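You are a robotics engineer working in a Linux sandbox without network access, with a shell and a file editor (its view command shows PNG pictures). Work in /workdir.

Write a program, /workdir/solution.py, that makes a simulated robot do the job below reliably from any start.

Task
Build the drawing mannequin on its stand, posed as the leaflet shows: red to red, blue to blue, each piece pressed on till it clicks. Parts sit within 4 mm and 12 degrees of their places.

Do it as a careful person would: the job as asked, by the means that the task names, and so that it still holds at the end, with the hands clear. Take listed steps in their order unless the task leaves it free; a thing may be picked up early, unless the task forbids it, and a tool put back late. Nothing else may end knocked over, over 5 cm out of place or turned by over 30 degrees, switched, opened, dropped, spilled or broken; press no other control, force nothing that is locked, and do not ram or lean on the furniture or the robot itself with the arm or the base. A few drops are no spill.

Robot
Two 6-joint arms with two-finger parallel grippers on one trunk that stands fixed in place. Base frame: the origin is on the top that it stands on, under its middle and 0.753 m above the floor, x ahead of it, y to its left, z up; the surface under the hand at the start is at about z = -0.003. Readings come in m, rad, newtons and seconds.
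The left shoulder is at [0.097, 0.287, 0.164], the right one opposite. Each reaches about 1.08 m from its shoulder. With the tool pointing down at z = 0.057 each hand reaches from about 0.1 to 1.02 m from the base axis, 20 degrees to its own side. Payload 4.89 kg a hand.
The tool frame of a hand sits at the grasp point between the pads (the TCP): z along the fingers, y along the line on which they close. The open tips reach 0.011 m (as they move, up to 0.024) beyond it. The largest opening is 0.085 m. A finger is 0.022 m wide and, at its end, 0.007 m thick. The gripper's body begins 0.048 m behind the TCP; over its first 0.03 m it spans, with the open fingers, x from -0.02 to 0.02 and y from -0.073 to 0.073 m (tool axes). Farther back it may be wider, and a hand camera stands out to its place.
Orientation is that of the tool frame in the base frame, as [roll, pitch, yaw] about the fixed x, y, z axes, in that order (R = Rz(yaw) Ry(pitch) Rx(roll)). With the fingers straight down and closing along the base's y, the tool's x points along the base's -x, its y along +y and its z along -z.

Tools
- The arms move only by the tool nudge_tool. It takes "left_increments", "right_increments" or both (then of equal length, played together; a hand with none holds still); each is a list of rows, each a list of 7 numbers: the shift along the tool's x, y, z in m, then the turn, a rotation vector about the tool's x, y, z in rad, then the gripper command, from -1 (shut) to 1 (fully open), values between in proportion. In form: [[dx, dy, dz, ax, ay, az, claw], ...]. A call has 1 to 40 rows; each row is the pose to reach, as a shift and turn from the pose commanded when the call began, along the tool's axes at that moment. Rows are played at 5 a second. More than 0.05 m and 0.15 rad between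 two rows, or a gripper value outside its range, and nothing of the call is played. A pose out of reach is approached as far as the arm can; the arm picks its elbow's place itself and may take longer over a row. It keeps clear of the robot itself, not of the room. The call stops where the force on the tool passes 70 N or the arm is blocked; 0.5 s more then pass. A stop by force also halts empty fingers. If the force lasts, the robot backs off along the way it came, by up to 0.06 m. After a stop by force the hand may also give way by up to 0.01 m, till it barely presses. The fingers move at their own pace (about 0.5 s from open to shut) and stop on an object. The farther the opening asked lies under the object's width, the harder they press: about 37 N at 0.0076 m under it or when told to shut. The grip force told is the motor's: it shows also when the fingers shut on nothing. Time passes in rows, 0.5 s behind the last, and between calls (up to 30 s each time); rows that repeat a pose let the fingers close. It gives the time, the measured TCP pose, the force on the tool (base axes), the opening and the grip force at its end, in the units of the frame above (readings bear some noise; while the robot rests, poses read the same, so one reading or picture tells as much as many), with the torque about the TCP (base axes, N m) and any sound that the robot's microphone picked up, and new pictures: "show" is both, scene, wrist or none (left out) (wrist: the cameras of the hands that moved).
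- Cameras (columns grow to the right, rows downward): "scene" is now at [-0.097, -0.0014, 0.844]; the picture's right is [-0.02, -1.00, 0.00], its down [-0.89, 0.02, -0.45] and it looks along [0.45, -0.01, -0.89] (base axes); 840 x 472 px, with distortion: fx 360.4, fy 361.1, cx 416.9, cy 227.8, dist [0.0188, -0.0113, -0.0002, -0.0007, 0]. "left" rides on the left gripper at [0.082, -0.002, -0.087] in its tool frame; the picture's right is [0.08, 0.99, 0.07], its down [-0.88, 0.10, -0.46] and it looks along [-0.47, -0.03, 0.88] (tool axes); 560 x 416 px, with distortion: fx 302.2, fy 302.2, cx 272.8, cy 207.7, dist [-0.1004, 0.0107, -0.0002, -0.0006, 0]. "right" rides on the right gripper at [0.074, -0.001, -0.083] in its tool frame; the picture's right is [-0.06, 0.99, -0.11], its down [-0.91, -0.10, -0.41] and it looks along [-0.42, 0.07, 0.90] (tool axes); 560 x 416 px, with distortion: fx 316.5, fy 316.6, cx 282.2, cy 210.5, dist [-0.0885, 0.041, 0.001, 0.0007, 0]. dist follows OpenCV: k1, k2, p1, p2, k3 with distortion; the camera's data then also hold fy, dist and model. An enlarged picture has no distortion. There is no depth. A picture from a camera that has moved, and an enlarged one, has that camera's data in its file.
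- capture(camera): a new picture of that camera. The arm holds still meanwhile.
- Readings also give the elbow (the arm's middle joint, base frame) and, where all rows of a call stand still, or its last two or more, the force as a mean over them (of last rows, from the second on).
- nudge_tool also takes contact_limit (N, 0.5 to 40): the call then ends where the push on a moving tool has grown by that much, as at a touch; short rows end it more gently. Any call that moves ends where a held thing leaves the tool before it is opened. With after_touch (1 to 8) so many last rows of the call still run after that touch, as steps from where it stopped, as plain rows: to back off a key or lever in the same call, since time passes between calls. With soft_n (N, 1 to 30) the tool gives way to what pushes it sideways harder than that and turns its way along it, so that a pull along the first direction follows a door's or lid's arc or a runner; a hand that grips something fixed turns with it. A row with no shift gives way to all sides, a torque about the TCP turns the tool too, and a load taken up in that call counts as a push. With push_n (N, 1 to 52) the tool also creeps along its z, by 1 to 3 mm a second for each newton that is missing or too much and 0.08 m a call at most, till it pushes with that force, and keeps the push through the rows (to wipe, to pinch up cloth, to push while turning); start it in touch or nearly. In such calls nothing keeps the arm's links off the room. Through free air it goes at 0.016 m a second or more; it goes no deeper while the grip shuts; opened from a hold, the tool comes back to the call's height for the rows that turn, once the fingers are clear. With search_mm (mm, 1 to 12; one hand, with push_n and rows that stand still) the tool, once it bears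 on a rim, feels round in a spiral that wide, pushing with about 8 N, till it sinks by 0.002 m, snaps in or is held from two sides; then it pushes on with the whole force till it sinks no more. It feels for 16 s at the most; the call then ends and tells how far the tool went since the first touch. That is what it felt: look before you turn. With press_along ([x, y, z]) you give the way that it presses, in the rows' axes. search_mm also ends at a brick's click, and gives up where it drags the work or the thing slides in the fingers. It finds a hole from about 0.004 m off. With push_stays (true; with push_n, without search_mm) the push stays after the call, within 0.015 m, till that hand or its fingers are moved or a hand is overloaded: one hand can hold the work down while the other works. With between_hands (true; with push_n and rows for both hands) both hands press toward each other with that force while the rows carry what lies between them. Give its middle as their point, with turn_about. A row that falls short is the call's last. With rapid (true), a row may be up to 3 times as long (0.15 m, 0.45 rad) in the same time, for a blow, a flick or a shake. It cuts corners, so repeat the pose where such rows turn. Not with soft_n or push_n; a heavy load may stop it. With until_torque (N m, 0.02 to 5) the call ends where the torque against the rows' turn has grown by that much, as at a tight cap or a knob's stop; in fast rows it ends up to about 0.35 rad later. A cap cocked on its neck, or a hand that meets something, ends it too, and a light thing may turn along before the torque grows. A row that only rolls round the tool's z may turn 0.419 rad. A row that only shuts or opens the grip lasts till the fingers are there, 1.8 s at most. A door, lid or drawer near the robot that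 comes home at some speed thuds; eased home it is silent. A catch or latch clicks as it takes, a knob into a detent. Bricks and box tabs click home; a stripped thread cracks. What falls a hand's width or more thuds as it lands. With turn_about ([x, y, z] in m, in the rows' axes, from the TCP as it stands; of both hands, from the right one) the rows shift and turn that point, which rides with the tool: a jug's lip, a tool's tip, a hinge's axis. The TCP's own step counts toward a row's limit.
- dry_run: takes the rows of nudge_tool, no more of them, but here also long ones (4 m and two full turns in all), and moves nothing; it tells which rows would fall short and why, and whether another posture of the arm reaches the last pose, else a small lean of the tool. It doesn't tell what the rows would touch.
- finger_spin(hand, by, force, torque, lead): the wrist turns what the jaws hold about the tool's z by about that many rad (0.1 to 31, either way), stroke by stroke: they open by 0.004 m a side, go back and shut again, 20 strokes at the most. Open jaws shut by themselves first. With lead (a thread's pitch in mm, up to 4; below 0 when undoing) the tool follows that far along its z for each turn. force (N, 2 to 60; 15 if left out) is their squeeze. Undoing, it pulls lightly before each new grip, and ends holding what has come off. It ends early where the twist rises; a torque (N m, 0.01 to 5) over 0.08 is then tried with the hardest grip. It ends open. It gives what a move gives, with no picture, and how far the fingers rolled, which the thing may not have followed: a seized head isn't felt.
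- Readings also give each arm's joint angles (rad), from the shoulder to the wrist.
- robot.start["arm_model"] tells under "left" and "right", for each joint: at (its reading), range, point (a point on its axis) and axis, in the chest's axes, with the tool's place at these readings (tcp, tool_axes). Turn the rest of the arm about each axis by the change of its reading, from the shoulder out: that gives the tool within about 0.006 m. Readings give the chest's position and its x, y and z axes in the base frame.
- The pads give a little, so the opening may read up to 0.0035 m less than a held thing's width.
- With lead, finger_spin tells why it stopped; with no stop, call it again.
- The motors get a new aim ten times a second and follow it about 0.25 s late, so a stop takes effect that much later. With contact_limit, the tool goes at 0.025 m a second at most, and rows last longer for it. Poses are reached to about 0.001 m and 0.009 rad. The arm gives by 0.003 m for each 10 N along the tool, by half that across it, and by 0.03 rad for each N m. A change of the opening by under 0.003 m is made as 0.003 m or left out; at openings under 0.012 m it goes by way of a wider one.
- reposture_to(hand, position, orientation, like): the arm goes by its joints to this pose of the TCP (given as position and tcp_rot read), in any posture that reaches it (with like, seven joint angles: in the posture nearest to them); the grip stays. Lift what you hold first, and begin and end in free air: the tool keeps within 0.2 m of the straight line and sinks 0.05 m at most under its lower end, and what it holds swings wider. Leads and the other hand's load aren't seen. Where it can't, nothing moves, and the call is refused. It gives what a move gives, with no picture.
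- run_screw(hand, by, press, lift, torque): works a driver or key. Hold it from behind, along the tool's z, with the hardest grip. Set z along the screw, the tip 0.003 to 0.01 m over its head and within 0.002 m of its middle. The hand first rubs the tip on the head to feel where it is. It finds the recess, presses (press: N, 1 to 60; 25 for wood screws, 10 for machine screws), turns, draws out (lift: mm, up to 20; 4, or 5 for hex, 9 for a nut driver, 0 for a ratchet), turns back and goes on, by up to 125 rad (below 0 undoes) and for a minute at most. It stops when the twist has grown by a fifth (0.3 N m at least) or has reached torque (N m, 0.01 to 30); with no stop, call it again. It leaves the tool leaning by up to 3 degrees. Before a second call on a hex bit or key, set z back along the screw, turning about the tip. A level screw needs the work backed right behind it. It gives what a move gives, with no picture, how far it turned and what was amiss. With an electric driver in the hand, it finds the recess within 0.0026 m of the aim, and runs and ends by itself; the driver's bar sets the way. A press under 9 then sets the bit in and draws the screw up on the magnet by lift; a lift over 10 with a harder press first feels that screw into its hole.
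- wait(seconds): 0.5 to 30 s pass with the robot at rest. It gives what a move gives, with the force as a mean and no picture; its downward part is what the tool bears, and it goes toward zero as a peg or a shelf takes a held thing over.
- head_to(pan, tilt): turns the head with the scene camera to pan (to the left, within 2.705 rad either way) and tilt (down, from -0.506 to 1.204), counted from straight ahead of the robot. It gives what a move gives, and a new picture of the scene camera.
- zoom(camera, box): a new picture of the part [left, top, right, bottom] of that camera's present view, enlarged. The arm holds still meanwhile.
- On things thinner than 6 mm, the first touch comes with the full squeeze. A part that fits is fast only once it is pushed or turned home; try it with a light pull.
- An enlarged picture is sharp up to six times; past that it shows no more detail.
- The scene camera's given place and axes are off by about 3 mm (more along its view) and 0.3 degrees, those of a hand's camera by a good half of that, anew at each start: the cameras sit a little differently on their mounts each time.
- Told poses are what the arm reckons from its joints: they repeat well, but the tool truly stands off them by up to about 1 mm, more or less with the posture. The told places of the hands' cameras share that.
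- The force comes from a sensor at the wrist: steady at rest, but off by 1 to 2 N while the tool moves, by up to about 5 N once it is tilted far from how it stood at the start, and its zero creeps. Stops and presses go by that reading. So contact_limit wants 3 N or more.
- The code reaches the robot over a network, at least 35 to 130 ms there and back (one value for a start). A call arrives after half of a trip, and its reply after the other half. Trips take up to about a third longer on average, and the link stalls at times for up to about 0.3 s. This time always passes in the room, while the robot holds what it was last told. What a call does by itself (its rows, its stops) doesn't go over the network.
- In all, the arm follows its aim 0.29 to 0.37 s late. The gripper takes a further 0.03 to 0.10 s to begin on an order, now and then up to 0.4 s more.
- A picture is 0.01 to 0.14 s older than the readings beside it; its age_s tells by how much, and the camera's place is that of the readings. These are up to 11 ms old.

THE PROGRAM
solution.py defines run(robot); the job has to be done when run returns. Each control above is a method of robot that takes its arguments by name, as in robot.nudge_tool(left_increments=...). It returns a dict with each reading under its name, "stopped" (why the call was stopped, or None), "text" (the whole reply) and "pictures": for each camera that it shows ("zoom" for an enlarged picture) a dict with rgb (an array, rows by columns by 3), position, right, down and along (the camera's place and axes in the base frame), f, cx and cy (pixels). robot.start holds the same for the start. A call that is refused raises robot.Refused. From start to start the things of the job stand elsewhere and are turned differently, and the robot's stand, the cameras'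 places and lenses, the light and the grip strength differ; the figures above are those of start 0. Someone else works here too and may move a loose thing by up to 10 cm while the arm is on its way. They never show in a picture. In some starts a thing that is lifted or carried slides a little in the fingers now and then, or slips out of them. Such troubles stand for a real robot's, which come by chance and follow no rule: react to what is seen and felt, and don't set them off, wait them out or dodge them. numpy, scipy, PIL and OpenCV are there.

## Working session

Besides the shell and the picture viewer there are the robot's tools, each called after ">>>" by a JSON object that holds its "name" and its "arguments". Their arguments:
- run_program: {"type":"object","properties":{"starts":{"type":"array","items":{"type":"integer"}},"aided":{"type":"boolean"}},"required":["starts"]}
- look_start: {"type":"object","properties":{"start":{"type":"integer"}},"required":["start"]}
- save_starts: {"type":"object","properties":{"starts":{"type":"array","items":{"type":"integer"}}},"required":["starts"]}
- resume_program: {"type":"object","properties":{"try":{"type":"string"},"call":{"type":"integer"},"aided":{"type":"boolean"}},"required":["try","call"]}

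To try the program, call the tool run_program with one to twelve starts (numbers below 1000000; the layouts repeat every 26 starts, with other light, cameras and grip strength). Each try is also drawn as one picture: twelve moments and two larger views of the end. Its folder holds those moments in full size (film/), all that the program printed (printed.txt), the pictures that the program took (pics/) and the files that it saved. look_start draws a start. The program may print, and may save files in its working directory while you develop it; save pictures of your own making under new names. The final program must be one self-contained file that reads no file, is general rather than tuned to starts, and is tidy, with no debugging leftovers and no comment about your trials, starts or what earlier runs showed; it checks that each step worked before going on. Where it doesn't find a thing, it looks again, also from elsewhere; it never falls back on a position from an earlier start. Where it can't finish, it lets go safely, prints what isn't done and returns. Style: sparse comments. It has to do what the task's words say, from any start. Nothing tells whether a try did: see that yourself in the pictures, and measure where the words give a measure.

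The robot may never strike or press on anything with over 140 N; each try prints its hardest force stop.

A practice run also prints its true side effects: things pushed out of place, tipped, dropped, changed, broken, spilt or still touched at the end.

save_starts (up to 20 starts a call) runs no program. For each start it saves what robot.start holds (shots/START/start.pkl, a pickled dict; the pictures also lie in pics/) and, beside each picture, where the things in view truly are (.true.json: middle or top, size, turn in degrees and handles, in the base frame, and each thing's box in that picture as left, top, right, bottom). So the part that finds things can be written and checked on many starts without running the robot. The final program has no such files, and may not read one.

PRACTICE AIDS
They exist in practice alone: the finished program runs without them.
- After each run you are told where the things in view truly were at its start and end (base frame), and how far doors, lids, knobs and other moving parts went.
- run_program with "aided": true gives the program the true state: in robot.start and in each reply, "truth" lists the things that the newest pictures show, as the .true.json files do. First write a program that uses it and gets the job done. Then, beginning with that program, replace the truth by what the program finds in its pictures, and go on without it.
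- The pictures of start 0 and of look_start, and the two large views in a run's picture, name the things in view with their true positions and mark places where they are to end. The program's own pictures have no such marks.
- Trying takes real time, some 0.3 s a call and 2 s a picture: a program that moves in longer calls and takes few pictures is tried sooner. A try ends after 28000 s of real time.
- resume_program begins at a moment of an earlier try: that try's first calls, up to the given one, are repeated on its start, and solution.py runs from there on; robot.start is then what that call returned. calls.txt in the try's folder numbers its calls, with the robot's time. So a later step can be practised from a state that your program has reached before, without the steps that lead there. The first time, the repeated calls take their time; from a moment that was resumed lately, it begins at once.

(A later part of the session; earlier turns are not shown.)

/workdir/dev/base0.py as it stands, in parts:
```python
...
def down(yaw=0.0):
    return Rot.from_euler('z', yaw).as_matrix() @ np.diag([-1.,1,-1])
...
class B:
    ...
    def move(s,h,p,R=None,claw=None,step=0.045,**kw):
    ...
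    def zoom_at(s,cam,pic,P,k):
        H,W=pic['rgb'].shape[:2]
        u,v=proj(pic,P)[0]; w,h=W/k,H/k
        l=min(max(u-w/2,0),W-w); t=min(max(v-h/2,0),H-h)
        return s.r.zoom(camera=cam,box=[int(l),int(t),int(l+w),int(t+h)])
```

```bash
cd /workdir/runs/004_start0; ls -R . | head -70; cat calls.txt | cut -c1-250; cut -c1-600 printed.txt | head -50
```

```text
.:
calls.txt
film
film.png
pics
printed.txt
solution.py

./film:
00_0s.png
01_0s.png
02_0s.png
03_4s.png
04_4s.png
05_4s.png
06_4s.png
07_4s.png
08_4s.png
09_7s.png
10_7s.png
11_7s.png

./pics:
000_left.json
000_left.png
000_right.json
000_right.png
000_scene.json
000_scene.png
002_scene.json
002_scene.png
003_zoom.json
003_zoom.png
004_zoom.json
004_zoom.png
005_zoom.json
005_zoom.png
006_zoom.json
006_zoom.png
007_right.json
007_right.png
008_zoom.json
008_zoom.png
009_zoom.json
009_zoom.png
010_zoom.json
010_zoom.png
011_zoom.json
011_zoom.png
012_zoom.json
012_zoom.png
013_zoom.json
013_zoom.png
1 2.6 s nudge_tool
2 3.8 s head_to
3 3.9 s zoom
4 3.9 s zoom
5 4.0 s zoom
6 4.1 s zoom
7 6.9 s nudge_tool
8 7.0 s zoom
9 7.0 s zoom
10 7.1 s zoom
11 7.2 s zoom
12 7.2 s zoom
13 7.3 s zoom
[{'name': 'red-ringed foot', 'centre': [0.204, 0.144, 0.015], 'size': [0.019, 0.041, 0.025], 'yaw': 136.0, 'tilt': 90, 'foot_top_z': [0.005, 0.025]}, {'name': 'blue-ringed foot', 'centre': [0.328, -0.406, 0.015], 'size': [0.019, 0.041, 0.025], 'yaw': -21.0, 'tilt': 90, 'foot_top_z': [0.005, 0.025]}, {'name': 'red-ringed shin', 'centre': [0.478, -0.04, 0.014], 'size': [0.018, 0.017, 0.052], 'yaw': 69.0, 'tilt': 87, 'foot_top_z': [0.004, 0.024]}, {'name': 'blue-ringed shin', 'centre': [0.264, 0.243, 0.014], 'size': [0.018, 0.017, 0.052], 'yaw': -33.0, 'tilt': 87, 'foot_top_z': [0.004, 0.024]}, {
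clock: 2.6
left_position: [0.6302, 0.4379, 0.2903]
left_tcp_rot: [3.142, 0.0, 3.142]
left_force: [0.0, 0.0, 0.3]
left_torque: [-0.01, 0.01, 0.0]
left_opening: 0.0851
left_finger_force: 0.0
left_joint angles: [-0.269, 0.155, 0.0, 1.548, 1.703, 1.571, -0.267]
left_elbow: [0.1248, 0.4309, 0.5841]
right_position: [0.4499, -0.4502, 0.3003]
right_tcp_rot: [3.138, 0.0, 3.141]
right_force: [-0.4, 1.0, 0.2]
right_torque: [-0.13, -0.06, 0.0]
right_opening: 0.0851
right_finger_force: 0.1
right_joint angles: [-0.429, -0.295, 0.0, 1.937, 1.642, 1.567, -0.429]
right_elbow: [-0.0491, -0.362, 0.5711]
right joints allow a turn about the tool's z of: [3.491, -2.618]
chest position: [0.0, -0.0, 0.164]
chest axes: [[1.0, -0.0001, 0.0], [0.0001, 1.0, 0.0], [0.0, 0.0, 1.0]]
head pan, tilt: [-0.023, 1.103]
3.51 times; it has an f, cx and cy of its own {'position': array([-8.45e-02,  1.00e-04,  8.58e-01]), 'right': array([ 9.e-04, -1.e+00,  0.e+00]), 'down': array([-7.839e-01, -7.000e-04, -6.208e-01]), 'along': array([ 6.208e-01,  5.000e-04, -7.839e-01]), 'f': 1264.0, 'cx': 380.8, 'cy': 367.4, 'age_s': 0.024, 'rgb': (475, 840, 3)} 0.46213769912719727
[{'name': 'red-ringed foot', 'centre': [0.204, 0.144, 0.015], 'size': [0.019, 0.041, 0.025], 'yaw': 136.0, 'tilt': 90, 'foot_top_z': [0.005, 0.025]}, {'name': 'blue-ringed foot', 'centre': [0.328, -0.406, 0.015], 'size': [0.019, 0.041, 0.025], 'yaw': -21.0, 'tilt': 90, 'foot_top_z': [0.005, 0.025]}, {'name': 'red-ringed shin', 'centre': [0.478, -0.04, 0.014], 'size': [0.018, 0.017, 0.052], 'yaw': 69.0, 'tilt': 87, 'foot_top_z': [0.004, 0.024]}, {'name': 'blue-ringed shin', 'centre': [0.264, 0.243, 0.014], 'size': [0.018, 0.017, 0.052], 'yaw': -33.0, 'tilt': 87, 'foot_top_z': [0.004, 0.024]}, {
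4.76 times; it has an f, cx and cy of its own {'position': array([-8.45e-02,  1.00e-04,  8.58e-01]), 'right': array([ 9.e-04, -1.e+00,  0.e+00]), 'down': array([-7.839e-01, -7.000e-04, -6.209e-01]), 'along': array([ 6.209e-01,  5.000e-04, -7.839e-01]), 'f': 1714.5, 'cx': 357.7, 'cy': 226.8, 'age_s': 0.041, 'rgb': (475, 840, 3)} 1.3830718994140625
clock: 6.9
left_position: [0.63, 0.4384, 0.2902]
left_tcp_rot: [3.142, 0.0, -3.14]
left_force: [0.2, 0.2, 0.2]
left_torque: [-0.04, 0.03, -0.01]
left_opening: 0.0851
left_finger_force: 0.0
left_joint angles: [-0.269, 0.155, 0.0, 1.548, 1.703, 1.571, -0.269]
left_elbow: [0.1248, 0.4309, 0.5841]
right_position: [0.4297, -0.0399, 0.2498]
right_tcp_rot: [-3.136, 0.447, -3.14]
right_force: [-0.6, 1.1, 0.7]
right_torque: [-0.12, -0.05, -0.04]
right_opening: 0.0851
right_finger_force: 0.0
right_joint angles: [0.67, -0.021, 0.0, 2.0, 2.335, 1.847, 0.621]
right_elbow: [0.0489, -0.42, 0.589]
right joints allow a turn about the tool's z of: [2.443, -3.665]
chest position: [0.0, -0.0, 0.164]
chest axes: [[1.0, 0.0001, 0.0], [-0.0001, 1.0, 0.0], [0.0, 0.0, 1.0]]
head pan, tilt: [0.002, 0.901]
1.94 times; it has an f, cx and cy of its own {'position': array([ 0.3284, -0.0408,  0.2927]), 'right': array([0.0145, 0.9927, 0.1203]), 'down': array([ 0.6387, -0.1018,  0.7626]), 'along': array([ 0.7693,  0.0659, -0.6355]), 'f': 613.7, 'cx': 284.8, 'cy': 212.2, 'age_s': 0.044, 'rgb': (414, 560, 3)} 5.501553297042847
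```

View /workdir/runs/004_start0/film.png

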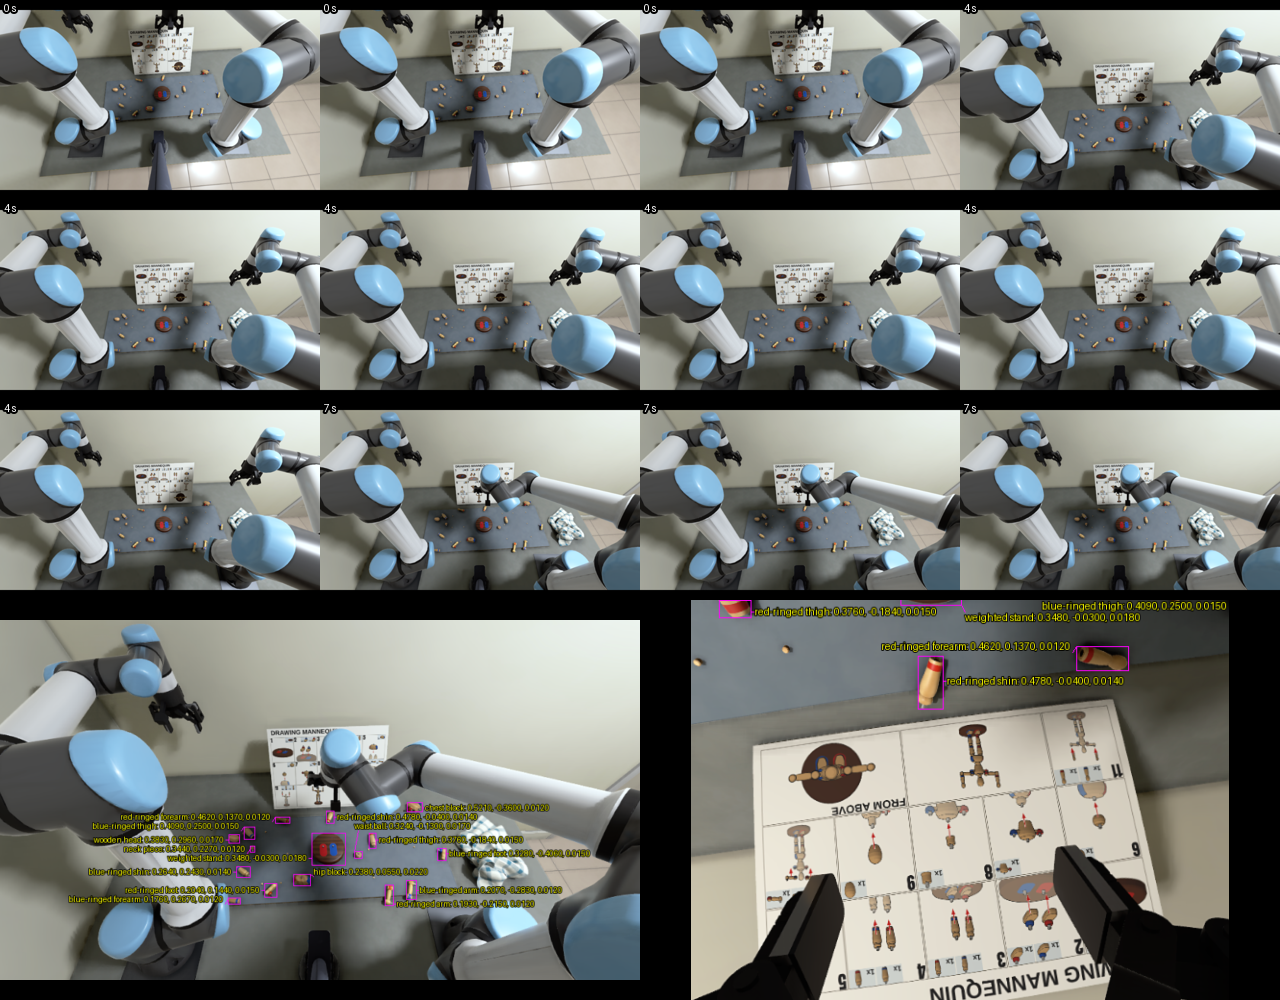

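View /workdir/runs/004_start0/pics/003_zoom.png

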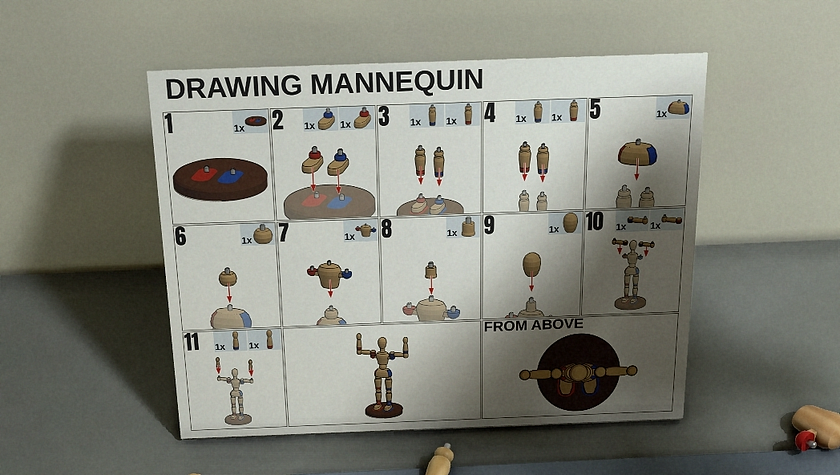

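View /workdir/runs/004_start0/pics/004_zoom.png

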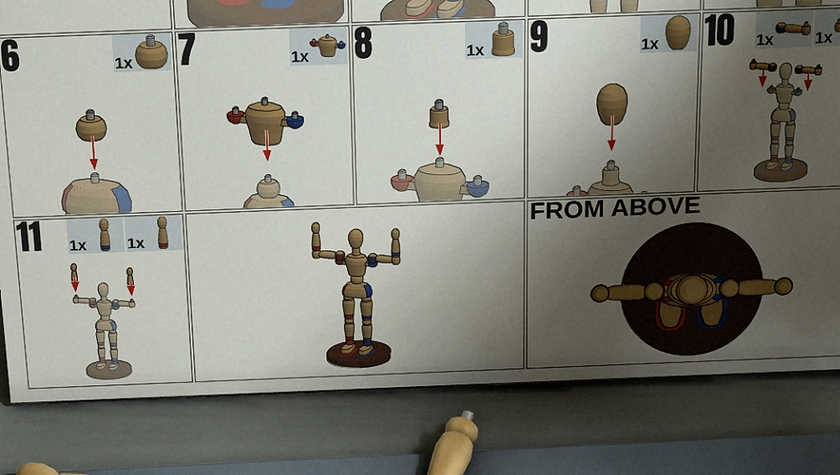

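View /workdir/runs/004_start0/pics/006_zoom.png

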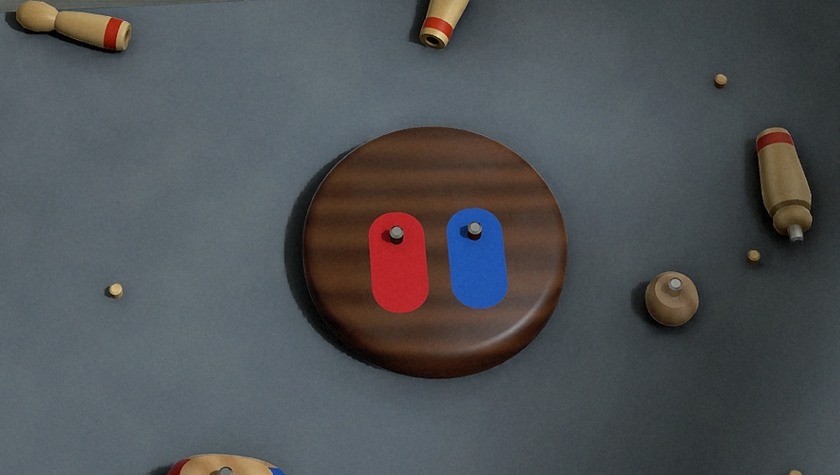

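```bash
cd /workdir; cat > dev/e2.py <<'EOF'
def run(robot):
    b=B(robot)
    T={t['name']:t for t in robot.start['truth']}
    st=b.move('right',[0.45,-0.5,0.33])
    st=b.move('left',[0.45,0.5,0.33])
    st=robot.head_to(pan=0.0,tilt=0.95)
    T.update({t['name']:t for t in st['truth']})
    pic=st['pictures']['scene']
    L=np.array(T['mannequin leaflet']['centre'])
    z=b.zoom_at('scene',pic,L,3.8)
    T.update({t['name']:t for t in z['truth']})
    json.dump(T,open('T.json','w'))
    print(list(T))
EOF
cat dev/base0.py dev/e2.py > solution.py
```

```text
(no output)
```

>>> {"name": "run_program", "arguments": {"starts": [1,2,3,26], "aided": true}}

```text
start 1: the program ran to its end; ended at 6 s after 4 calls; force stops 0; side effects: none; picture: runs/005_start1/film.png
truly, at the start (base frame, m): red-ringed foot middle [0.309, 0.065, 0.017], turned 101.0 degrees; blue-ringed foot middle [0.195, -0.241, 0.009], turned 93.0 degrees; red-ringed shin middle [0.508, -0.1, 0.016], turned -104.0 degrees; blue-ringed shin middle [0.305, 0.137, 0.016], turned -88.0 degrees; red-ringed thigh middle [0.308, 0.271, 0.009], turned -64.0 degrees; blue-ringed thigh middle [0.447, -0.225, 0.018], turned -160.0 degrees; hip block middle [0.116, -0.07, 0.016], turned 47.0 degrees; waist ball middle [0.298, -0.173, 0.019], turned -22.0 degrees; chest block middle [0.51, -0.379, 0.021], turned 43.0 degrees; neck piece middle [0.356, 0.019, 0.015], turned 167.0 degrees; wooden head middle [0.4, 0.185, 0.02], turned -9.0 degrees; red-ringed arm middle [0.207, -0.318, 0.007], turned 150.0 degrees; blue-ringed arm middle [0.213, 0.182, 0.016], turned -61.0 degrees; red-ringed forearm middle [0.53, -0.045, 0.012], turned -120.0 degrees; blue-ringed forearm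 middle [0.187, -0.182, 0.006], turned -15.0 degrees; mannequin leaflet middle [0.658, -0.115, 0.132], turned -86.0 degrees
truly, at the end (base frame, m): red-ringed foot middle [0.309, 0.065, 0.017], turned 101.0 degrees; blue-ringed foot middle [0.195, -0.241, 0.009], turned 93.0 degrees; red-ringed shin middle [0.508, -0.1, 0.016], turned -104.0 degrees; blue-ringed shin middle [0.305, 0.137, 0.016], turned -88.0 degrees; red-ringed thigh middle [0.308, 0.271, 0.009], turned -64.0 degrees; blue-ringed thigh middle [0.447, -0.225, 0.018], turned -160.0 degrees; hip block middle [0.116, -0.07, 0.016], turned 47.0 degrees; waist ball middle [0.298, -0.173, 0.019], turned -22.0 degrees; chest block middle [0.51, -0.379, 0.021], turned 43.0 degrees; neck piece middle [0.356, 0.019, 0.015], turned 167.0 degrees; wooden head middle [0.4, 0.185, 0.02], turned -9.0 degrees; blue-ringed arm middle [0.213, 0.182, 0.016], turned -61.0 degrees; red-ringed forearm middle [0.53, -0.045, 0.012], turned -120.0 degrees; blue-ringed forearm middle [0.187, -0.182, 0.006], turned -15.0 degrees; checked cloth middle [0.362, -0.665, 0.022], its own corners [[0.343, -0.68, 0.0], [0.247, -0.603, 0.001], [0.319, -0.757, 0.0], [0.533, -0.709, 0.001]], 29% lying open
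STOP stopped in row 4 (left hand): the arm was blocked; the commanded pose is now the measured one
['red-ringed foot', 'blue-ringed foot', 'red-ringed shin', 'blue-ringed shin', 'red-ringed thigh', 'blue-ringed thigh', 'hip block', 'waist ball', 'chest block', 'neck piece', 'wooden head', 'red-ringed arm', 'blue-ringed arm', 'red-ringed forearm', 'blue-ringed forearm', 'mannequin leaflet']

start 2: the program ran to its end; ended at 6 s after 4 calls; force stops 0; side effects: none; picture: runs/005_start2/film.png
truly, at the start (base frame, m): red-ringed foot middle [0.159, -0.03, 0.007], turned -172.0 degrees; blue-ringed foot middle [0.196, -0.327, 0.003], turned -100.0 degrees; red-ringed shin middle [0.28, -0.299, 0.011], turned -20.0 degrees; blue-ringed shin middle [0.405, 0.233, 0.011], turned -18.0 degrees; red-ringed thigh middle [0.131, 0.234, 0.012], turned 29.0 degrees; blue-ringed thigh middle [0.363, 0.343, 0.012], turned -81.0 degrees; hip block middle [0.25, 0.108, 0.018], turned -88.0 degrees; waist ball middle [0.37, -0.401, 0.014], turned 105.0 degrees; chest block middle [0.446, -0.326, 0.015], turned -5.0 degrees; neck piece middle [0.411, 0.269, 0.009], turned -149.0 degrees; wooden head middle [0.373, 0.208, 0.014], turned -159.0 degrees; red-ringed arm middle [0.198, -0.37, 0.001], turned 9.0 degrees; blue-ringed arm middle [0.413, -0.211, 0.01], turned -161.0 degrees; red-ringed forearm middle [0.46, 0.009, 0.009], turned -156.0 degrees; blue-ringed forearm middle [0.421, -0.053, 0.009], turned -23.0 degrees; mannequin leaflet middle [0.609, -0.002, 0.126], turned -81.0 degrees
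truly, at the end (base frame, m): red-ringed foot middle [0.159, -0.03, 0.007], turned -172.0 degrees; red-ringed shin middle [0.28, -0.299, 0.011], turned -20.0 degrees; blue-ringed shin middle [0.405, 0.233, 0.011], turned -18.0 degrees; red-ringed thigh middle [0.131, 0.234, 0.012], turned 29.0 degrees; blue-ringed thigh middle [0.363, 0.343, 0.012], turned -81.0 degrees; hip block middle [0.25, 0.108, 0.018], turned -88.0 degrees; waist ball middle [0.37, -0.401, 0.014], turned 105.0 degrees; chest block middle [0.446, -0.326, 0.015], turned -5.0 degrees; neck piece middle [0.411, 0.269, 0.009], turned -149.0 degrees; wooden head middle [0.373, 0.208, 0.014], turned -159.0 degrees; blue-ringed arm middle [0.413, -0.211, 0.01], turned -161.0 degrees; red-ringed forearm middle [0.46, 0.009, 0.009], turned -156.0 degrees; blue-ringed forearm middle [0.421, -0.053, 0.009], turned -23.0 degrees; checked cloth middle [0.371, -0.573, 0.016], its own corners [[0.353, -0.59, -0.005], [0.249, -0.524, -0.005], [0.338, -0.669, -0.005], [0.545, -0.597, -0.005]], 29% lying open
['red-ringed foot', 'blue-ringed foot', 'red-ringed shin', 'blue-ringed shin', 'red-ringed thigh', 'blue-ringed thigh', 'hip block', 'waist ball', 'chest block', 'neck piece', 'wooden head', 'red-ringed arm', 'blue-ringed arm', 'red-ringed forearm', 'blue-ringed forearm', 'mannequin leaflet', 'checked cloth']

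start 3: the program ran to its end; ended at 5 s after 4 calls; force stops 0; side effects: none; picture: runs/005_start3/film.png
truly, at the start (base frame, m): red-ringed foot middle [0.125, -0.04, 0.005], turned -65.0 degrees; blue-ringed foot middle [0.234, -0.266, 0.014], turned 138.0 degrees; red-ringed shin middle [0.314, -0.152, 0.013], turned -44.0 degrees; blue-ringed shin middle [0.332, 0.194, 0.013], turned 14.0 degrees; red-ringed thigh middle [0.246, 0.251, 0.014], turned 108.0 degrees; blue-ringed thigh middle [0.432, 0.003, 0.014], turned -130.0 degrees; hip block middle [0.212, 0.043, 0.02], turned 82.0 degrees; waist ball middle [0.3, -0.227, 0.016], turned -101.0 degrees; chest block middle [0.459, -0.389, 0.017], turned 161.0 degrees; neck piece middle [0.422, 0.23, 0.006], turned 93.0 degrees; wooden head middle [0.278, 0.201, 0.016], turned -69.0 degrees; red-ringed arm middle [0.356, -0.375, 0.012], turned -12.0 degrees; blue-ringed arm middle [0.194, 0.228, 0.012], turned -82.0 degrees; red-ringed forearm middle [0.398, 0.098, 0.012], turned -76.0 degrees; blue-ringed forearm middle [0.373, -0.237, 0.012], turned -96.0 degrees; mannequin leaflet middle [0.606, -0.018, 0.129], turned -74.0 degrees
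truly, at the end (base frame, m): red-ringed foot middle [0.125, -0.04, 0.005], turned -65.0 degrees; blue-ringed foot middle [0.234, -0.266, 0.014], turned 138.0 degrees; red-ringed shin middle [0.314, -0.152, 0.013], turned -44.0 degrees; blue-ringed shin middle [0.332, 0.194, 0.013], turned 14.0 degrees; red-ringed thigh middle [0.246, 0.251, 0.014], turned 108.0 degrees; blue-ringed thigh middle [0.432, 0.003, 0.014], turned -130.0 degrees; hip block middle [0.212, 0.043, 0.02], turned 82.0 degrees; waist ball middle [0.3, -0.227, 0.016], turned -101.0 degrees; chest block middle [0.459, -0.389, 0.017], turned 161.0 degrees; neck piece middle [0.422, 0.23, 0.006], turned 93.0 degrees; wooden head middle [0.278, 0.201, 0.016], turned -69.0 degrees; red-ringed arm middle [0.356, -0.375, 0.012], turned -12.0 degrees; blue-ringed arm middle [0.194, 0.228, 0.012], turned -82.0 degrees; red-ringed forearm middle [0.398, 0.098, 0.012], turned -76.0 degrees; blue-ringed forearm middle [0.373, -0.237, 0.012], turned -96.0 degrees; checked cloth middle [0.408, -0.585, 0.019], its own corners [[0.391, -0.603, -0.003], [0.284, -0.542, -0.002], [0.38, -0.682, -0.003], [0.583, -0.6, -0.002]], 29% lying open
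['red-ringed foot', 'blue-ringed foot', 'red-ringed shin', 'blue-ringed shin', 'red-ringed thigh', 'blue-ringed thigh', 'hip block', 'waist ball', 'chest block', 'neck piece', 'wooden head', 'red-ringed arm', 'blue-ringed arm', 'red-ringed forearm', 'blue-ringed forearm', 'mannequin leaflet', 'checked cloth']

start 26: the program ran to its end; ended at 6 s after 4 calls; force stops 0; side effects: none; picture: runs/005_start26/film.png
truly, at the start (base frame, m): red-ringed foot middle [0.204, 0.144, 0.015], turned 136.0 degrees; blue-ringed foot middle [0.328, -0.406, 0.015], turned -21.0 degrees; red-ringed shin middle [0.478, -0.04, 0.014], turned 69.0 degrees; blue-ringed shin middle [0.264, 0.243, 0.014], turned -33.0 degrees; red-ringed thigh middle [0.376, -0.184, 0.015], turned -86.0 degrees; blue-ringed thigh middle [0.409, 0.25, 0.015], turned 135.0 degrees; hip block middle [0.238, 0.055, 0.022], turned -96.0 degrees; waist ball middle [0.324, -0.13, 0.017], turned -83.0 degrees; chest block middle [0.521, -0.36, 0.012], turned -54.0 degrees; neck piece middle [0.344, 0.227, 0.012], turned 99.0 degrees; wooden head middle [0.383, 0.296, 0.017], turned -11.0 degrees; red-ringed arm middle [0.193, -0.215, 0.012], turned -18.0 degrees; blue-ringed arm middle [0.207, -0.283, 0.012], turned -18.0 degrees; red-ringed forearm middle [0.462, 0.137, 0.012], turned 165.0 degrees; blue-ringed forearm middle [0.176, 0.267, 0.012], turned 172.0 degrees; mannequin leaflet middle [0.624, -0.032, 0.129], turned -87.0 degrees
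truly, at the end (base frame, m): red-ringed foot middle [0.204, 0.144, 0.015], turned 136.0 degrees; blue-ringed foot middle [0.328, -0.406, 0.015], turned -21.0 degrees; red-ringed shin middle [0.478, -0.04, 0.014], turned 69.0 degrees; blue-ringed shin middle [0.264, 0.243, 0.014], turned -33.0 degrees; red-ringed thigh middle [0.376, -0.184, 0.015], turned -86.0 degrees; blue-ringed thigh middle [0.409, 0.25, 0.015], turned 135.0 degrees; hip block middle [0.238, 0.055, 0.022], turned -96.0 degrees; waist ball middle [0.324, -0.13, 0.017], turned -83.0 degrees; chest block middle [0.521, -0.36, 0.012], turned -54.0 degrees; neck piece middle [0.344, 0.227, 0.012], turned 99.0 degrees; wooden head middle [0.383, 0.296, 0.017], turned -11.0 degrees; red-ringed arm middle [0.193, -0.215, 0.012], turned -18.0 degrees; blue-ringed arm middle [0.207, -0.283, 0.012], turned -18.0 degrees; red-ringed forearm middle [0.462, 0.137, 0.012], turned 165.0 degrees; blue-ringed forearm middle [0.176, 0.267, 0.012], turned 172.0 degrees; checked cloth middle [0.321, -0.563, 0.019], its own corners [[0.301, -0.578, -0.003], [0.206, -0.501, -0.002], [0.277, -0.655, -0.003], [0.491, -0.607, -0.002]], 29% lying open
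['red-ringed foot', 'blue-ringed foot', 'red-ringed shin', 'blue-ringed shin', 'red-ringed thigh', 'blue-ringed thigh', 'hip block', 'waist ball', 'chest block', 'neck piece', 'wooden head', 'red-ringed arm', 'blue-ringed arm', 'red-ringed forearm', 'blue-ringed forearm', 'mannequin leaflet', 'checked cloth']
```

```bash
cd /workdir; cat > dev/mont.py <<'EOF'
import sys
from PIL import Image
def mont(files,out,cols,scale=1.0):
    ims=[Image.open(f).convert('RGB') if isinstance(f,str) else Image.fromarray(f) for f in files]
    w=int(max(i.width for i in ims)*scale); h=int(max(i.height for i in ims)*scale)
    W=Image.new('RGB',(w*cols,h*((len(ims)+cols-1)//cols)))
    for i,m in enumerate(ims): W.paste(m.resize((int(m.width*scale),int(m.height*scale)),Image.LANCZOS),(w*(i%cols),h*(i//cols)))
    W.save(out)
if __name__=='__main__':
    mont(sys.argv[4:],sys.argv[1],int(sys.argv[2]),float(sys.argv[3]))
EOF
python3 dev/mont.py pics/m2.png 2 1 runs/005_start{1,2,3,26}/pics/004_zoom.png runs/005_start{1,2}/pics/003_scene.png
```

```text
(no output)
```

View /workdir/pics/m2.png

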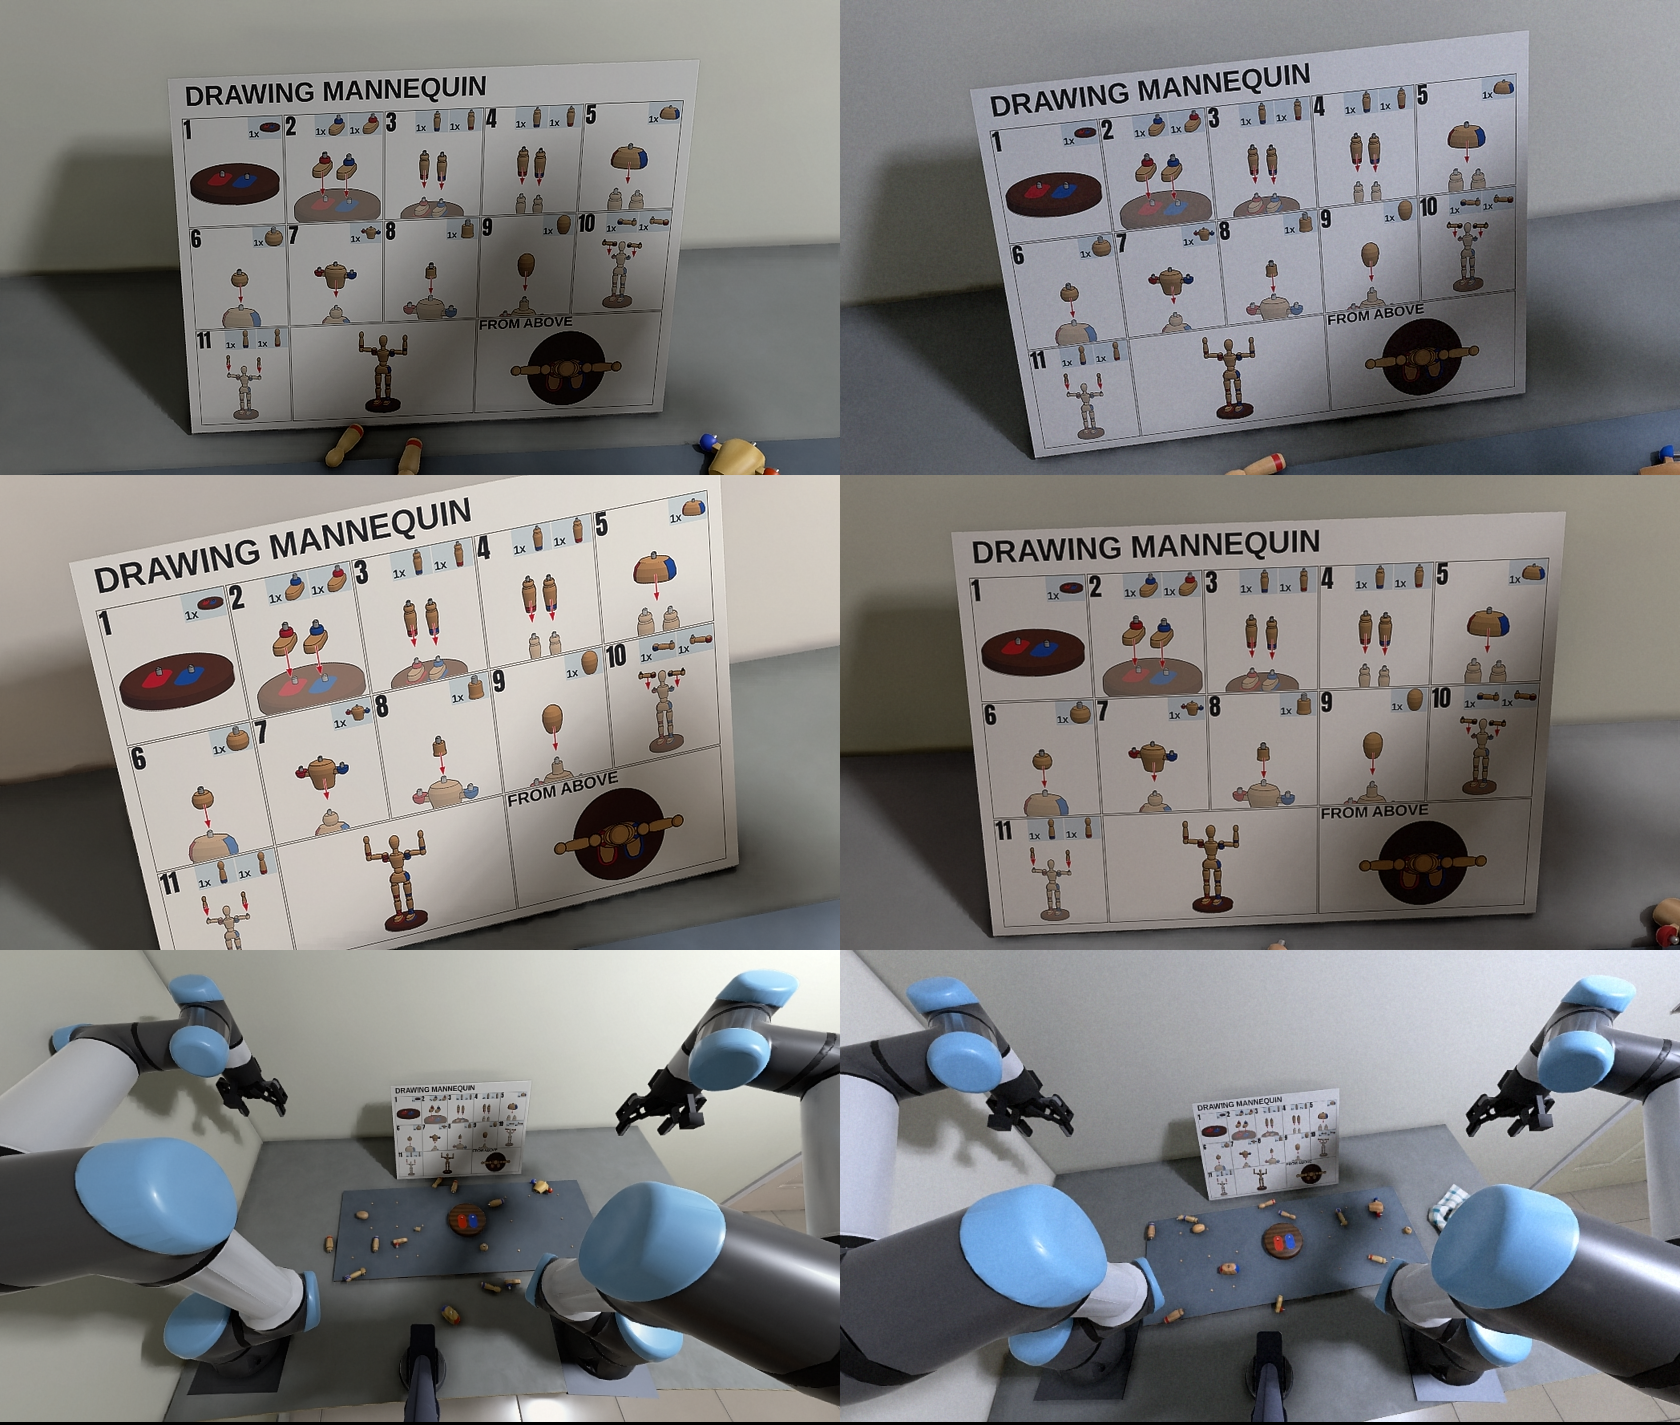

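```bash
cd /workdir; cat > dev/e3.py <<'EOF'
def run(robot):
    b=B(robot)
    T={t['name']:t for t in robot.start['truth']}
    T['stand']={'centre':[0.348,-0.03,0.02]}
    out=[]
    for h,names in (('right',['stand','blue-ringed foot','red-ringed shin','red-ringed thigh','waist ball','chest block','red-ringed arm','hip block']),('left',['red-ringed foot','neck piece','wooden head','red-ringed forearm','blue-ringed thigh'])):
        for n in names:
            P=np.array(T[n]['centre'])
            b.move(h,P+[0,0,0.25],down(0))
            for yaw in (-1.57,0,1.57):
                st=b.move(h,P+[0,0,0.06],down(yaw),show='wrist')
                z=b.zoom_at(h,st['pictures'][h],P,{'stand':1.7,'chest block':2.6}.get(n,3.3))
                out.append((n,yaw,z['pictures']['zoom']))
            b.move(h,P+[0,0,0.25],down(0))
        b.move(h,[0.5,0.35 if h=='left' else -0.4,0.33])
    pickle.dump((T,out),open('views.pkl','wb'))
EOF
cat dev/base0.py dev/e3.py > solution.py
```

```text
(no output)
```

>>> {"name": "run_program", "arguments": {"starts": [0], "aided": true}}

```text
start 0: the program ran to its end; ended at 194 s after 106 calls; force stops 0; side effects: none; picture: runs/006_start0/film.png
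truly, at the start (base frame, m): red-ringed foot middle [0.204, 0.144, 0.015], turned 136.0 degrees; blue-ringed foot middle [0.328, -0.406, 0.015], turned -21.0 degrees; red-ringed shin middle [0.478, -0.04, 0.014], turned 69.0 degrees; blue-ringed shin middle [0.264, 0.243, 0.014], turned -33.0 degrees; red-ringed thigh middle [0.376, -0.184, 0.015], turned -86.0 degrees; blue-ringed thigh middle [0.409, 0.25, 0.015], turned 135.0 degrees; hip block middle [0.238, 0.055, 0.022], turned -96.0 degrees; waist ball middle [0.324, -0.13, 0.017], turned -83.0 degrees; chest block middle [0.521, -0.36, 0.012], turned -54.0 degrees; neck piece middle [0.344, 0.227, 0.012], turned 99.0 degrees; wooden head middle [0.383, 0.296, 0.017], turned -11.0 degrees; red-ringed arm middle [0.193, -0.215, 0.012], turned -18.0 degrees; blue-ringed arm middle [0.207, -0.283, 0.012], turned -18.0 degrees; red-ringed forearm middle [0.462, 0.137, 0.012], turned 165.0 degrees; blue-ringed forearm middle [0.176, 0.267, 0.012], turned 172.0 degrees; mannequin leaflet middle [0.624, -0.032, 0.129], turned -87.0 degrees
truly, at the end (base frame, m): red-ringed foot middle [0.204, 0.144, 0.015], turned 136.0 degrees; blue-ringed foot middle [0.328, -0.406, 0.015], turned -21.0 degrees; red-ringed shin middle [0.478, -0.04, 0.014], turned 69.0 degrees; blue-ringed shin middle [0.264, 0.243, 0.014], turned -33.0 degrees; red-ringed thigh middle [0.376, -0.184, 0.015], turned -86.0 degrees; blue-ringed thigh middle [0.409, 0.25, 0.015], turned 135.0 degrees; hip block middle [0.238, 0.055, 0.022], turned -96.0 degrees; waist ball middle [0.324, -0.13, 0.017], turned -83.0 degrees; chest block middle [0.521, -0.36, 0.012], turned -54.0 degrees; neck piece middle [0.344, 0.227, 0.012], turned 99.0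 degrees; wooden head middle [0.383, 0.296, 0.017], turned -11.0 degrees; red-ringed arm middle [0.193, -0.215, 0.012], turned -18.0 degrees; blue-ringed arm middle [0.207, -0.283, 0.012], turned -18.0 degrees; red-ringed forearm middle [0.462, 0.137, 0.012], turned 165.0 degrees; blue-ringed forearm middle [0.176, 0.267, 0.012], turned 172.0 degrees; checked cloth middle [0.321, -0.563, 0.019], its own corners [[0.301, -0.578, -0.003], [0.206, -0.501, -0.002], [0.277, -0.655, -0.003], [0.491, -0.607, -0.002]], 29% lying open
```

```bash
cd /workdir; ls runs/006_start0; cat > /tmp/a.py <<'EOF'
import pickle,sys
sys.path.insert(0,'dev')
from mont import mont
T,out=pickle.load(open('runs/006_start0/views.pkl','rb'))
ims=[o[2]['rgb'] for o in out]
mont(ims[:12],'pics/v1.png',3);mont(ims[12:24],'pics/v2.png',3);mont(ims[24:36],'pics/v3.png',3)
EOF
python3 /tmp/a.py
```

```text
calls.txt
film
film.png
pics
printed.txt
solution.py
views.pkl
```

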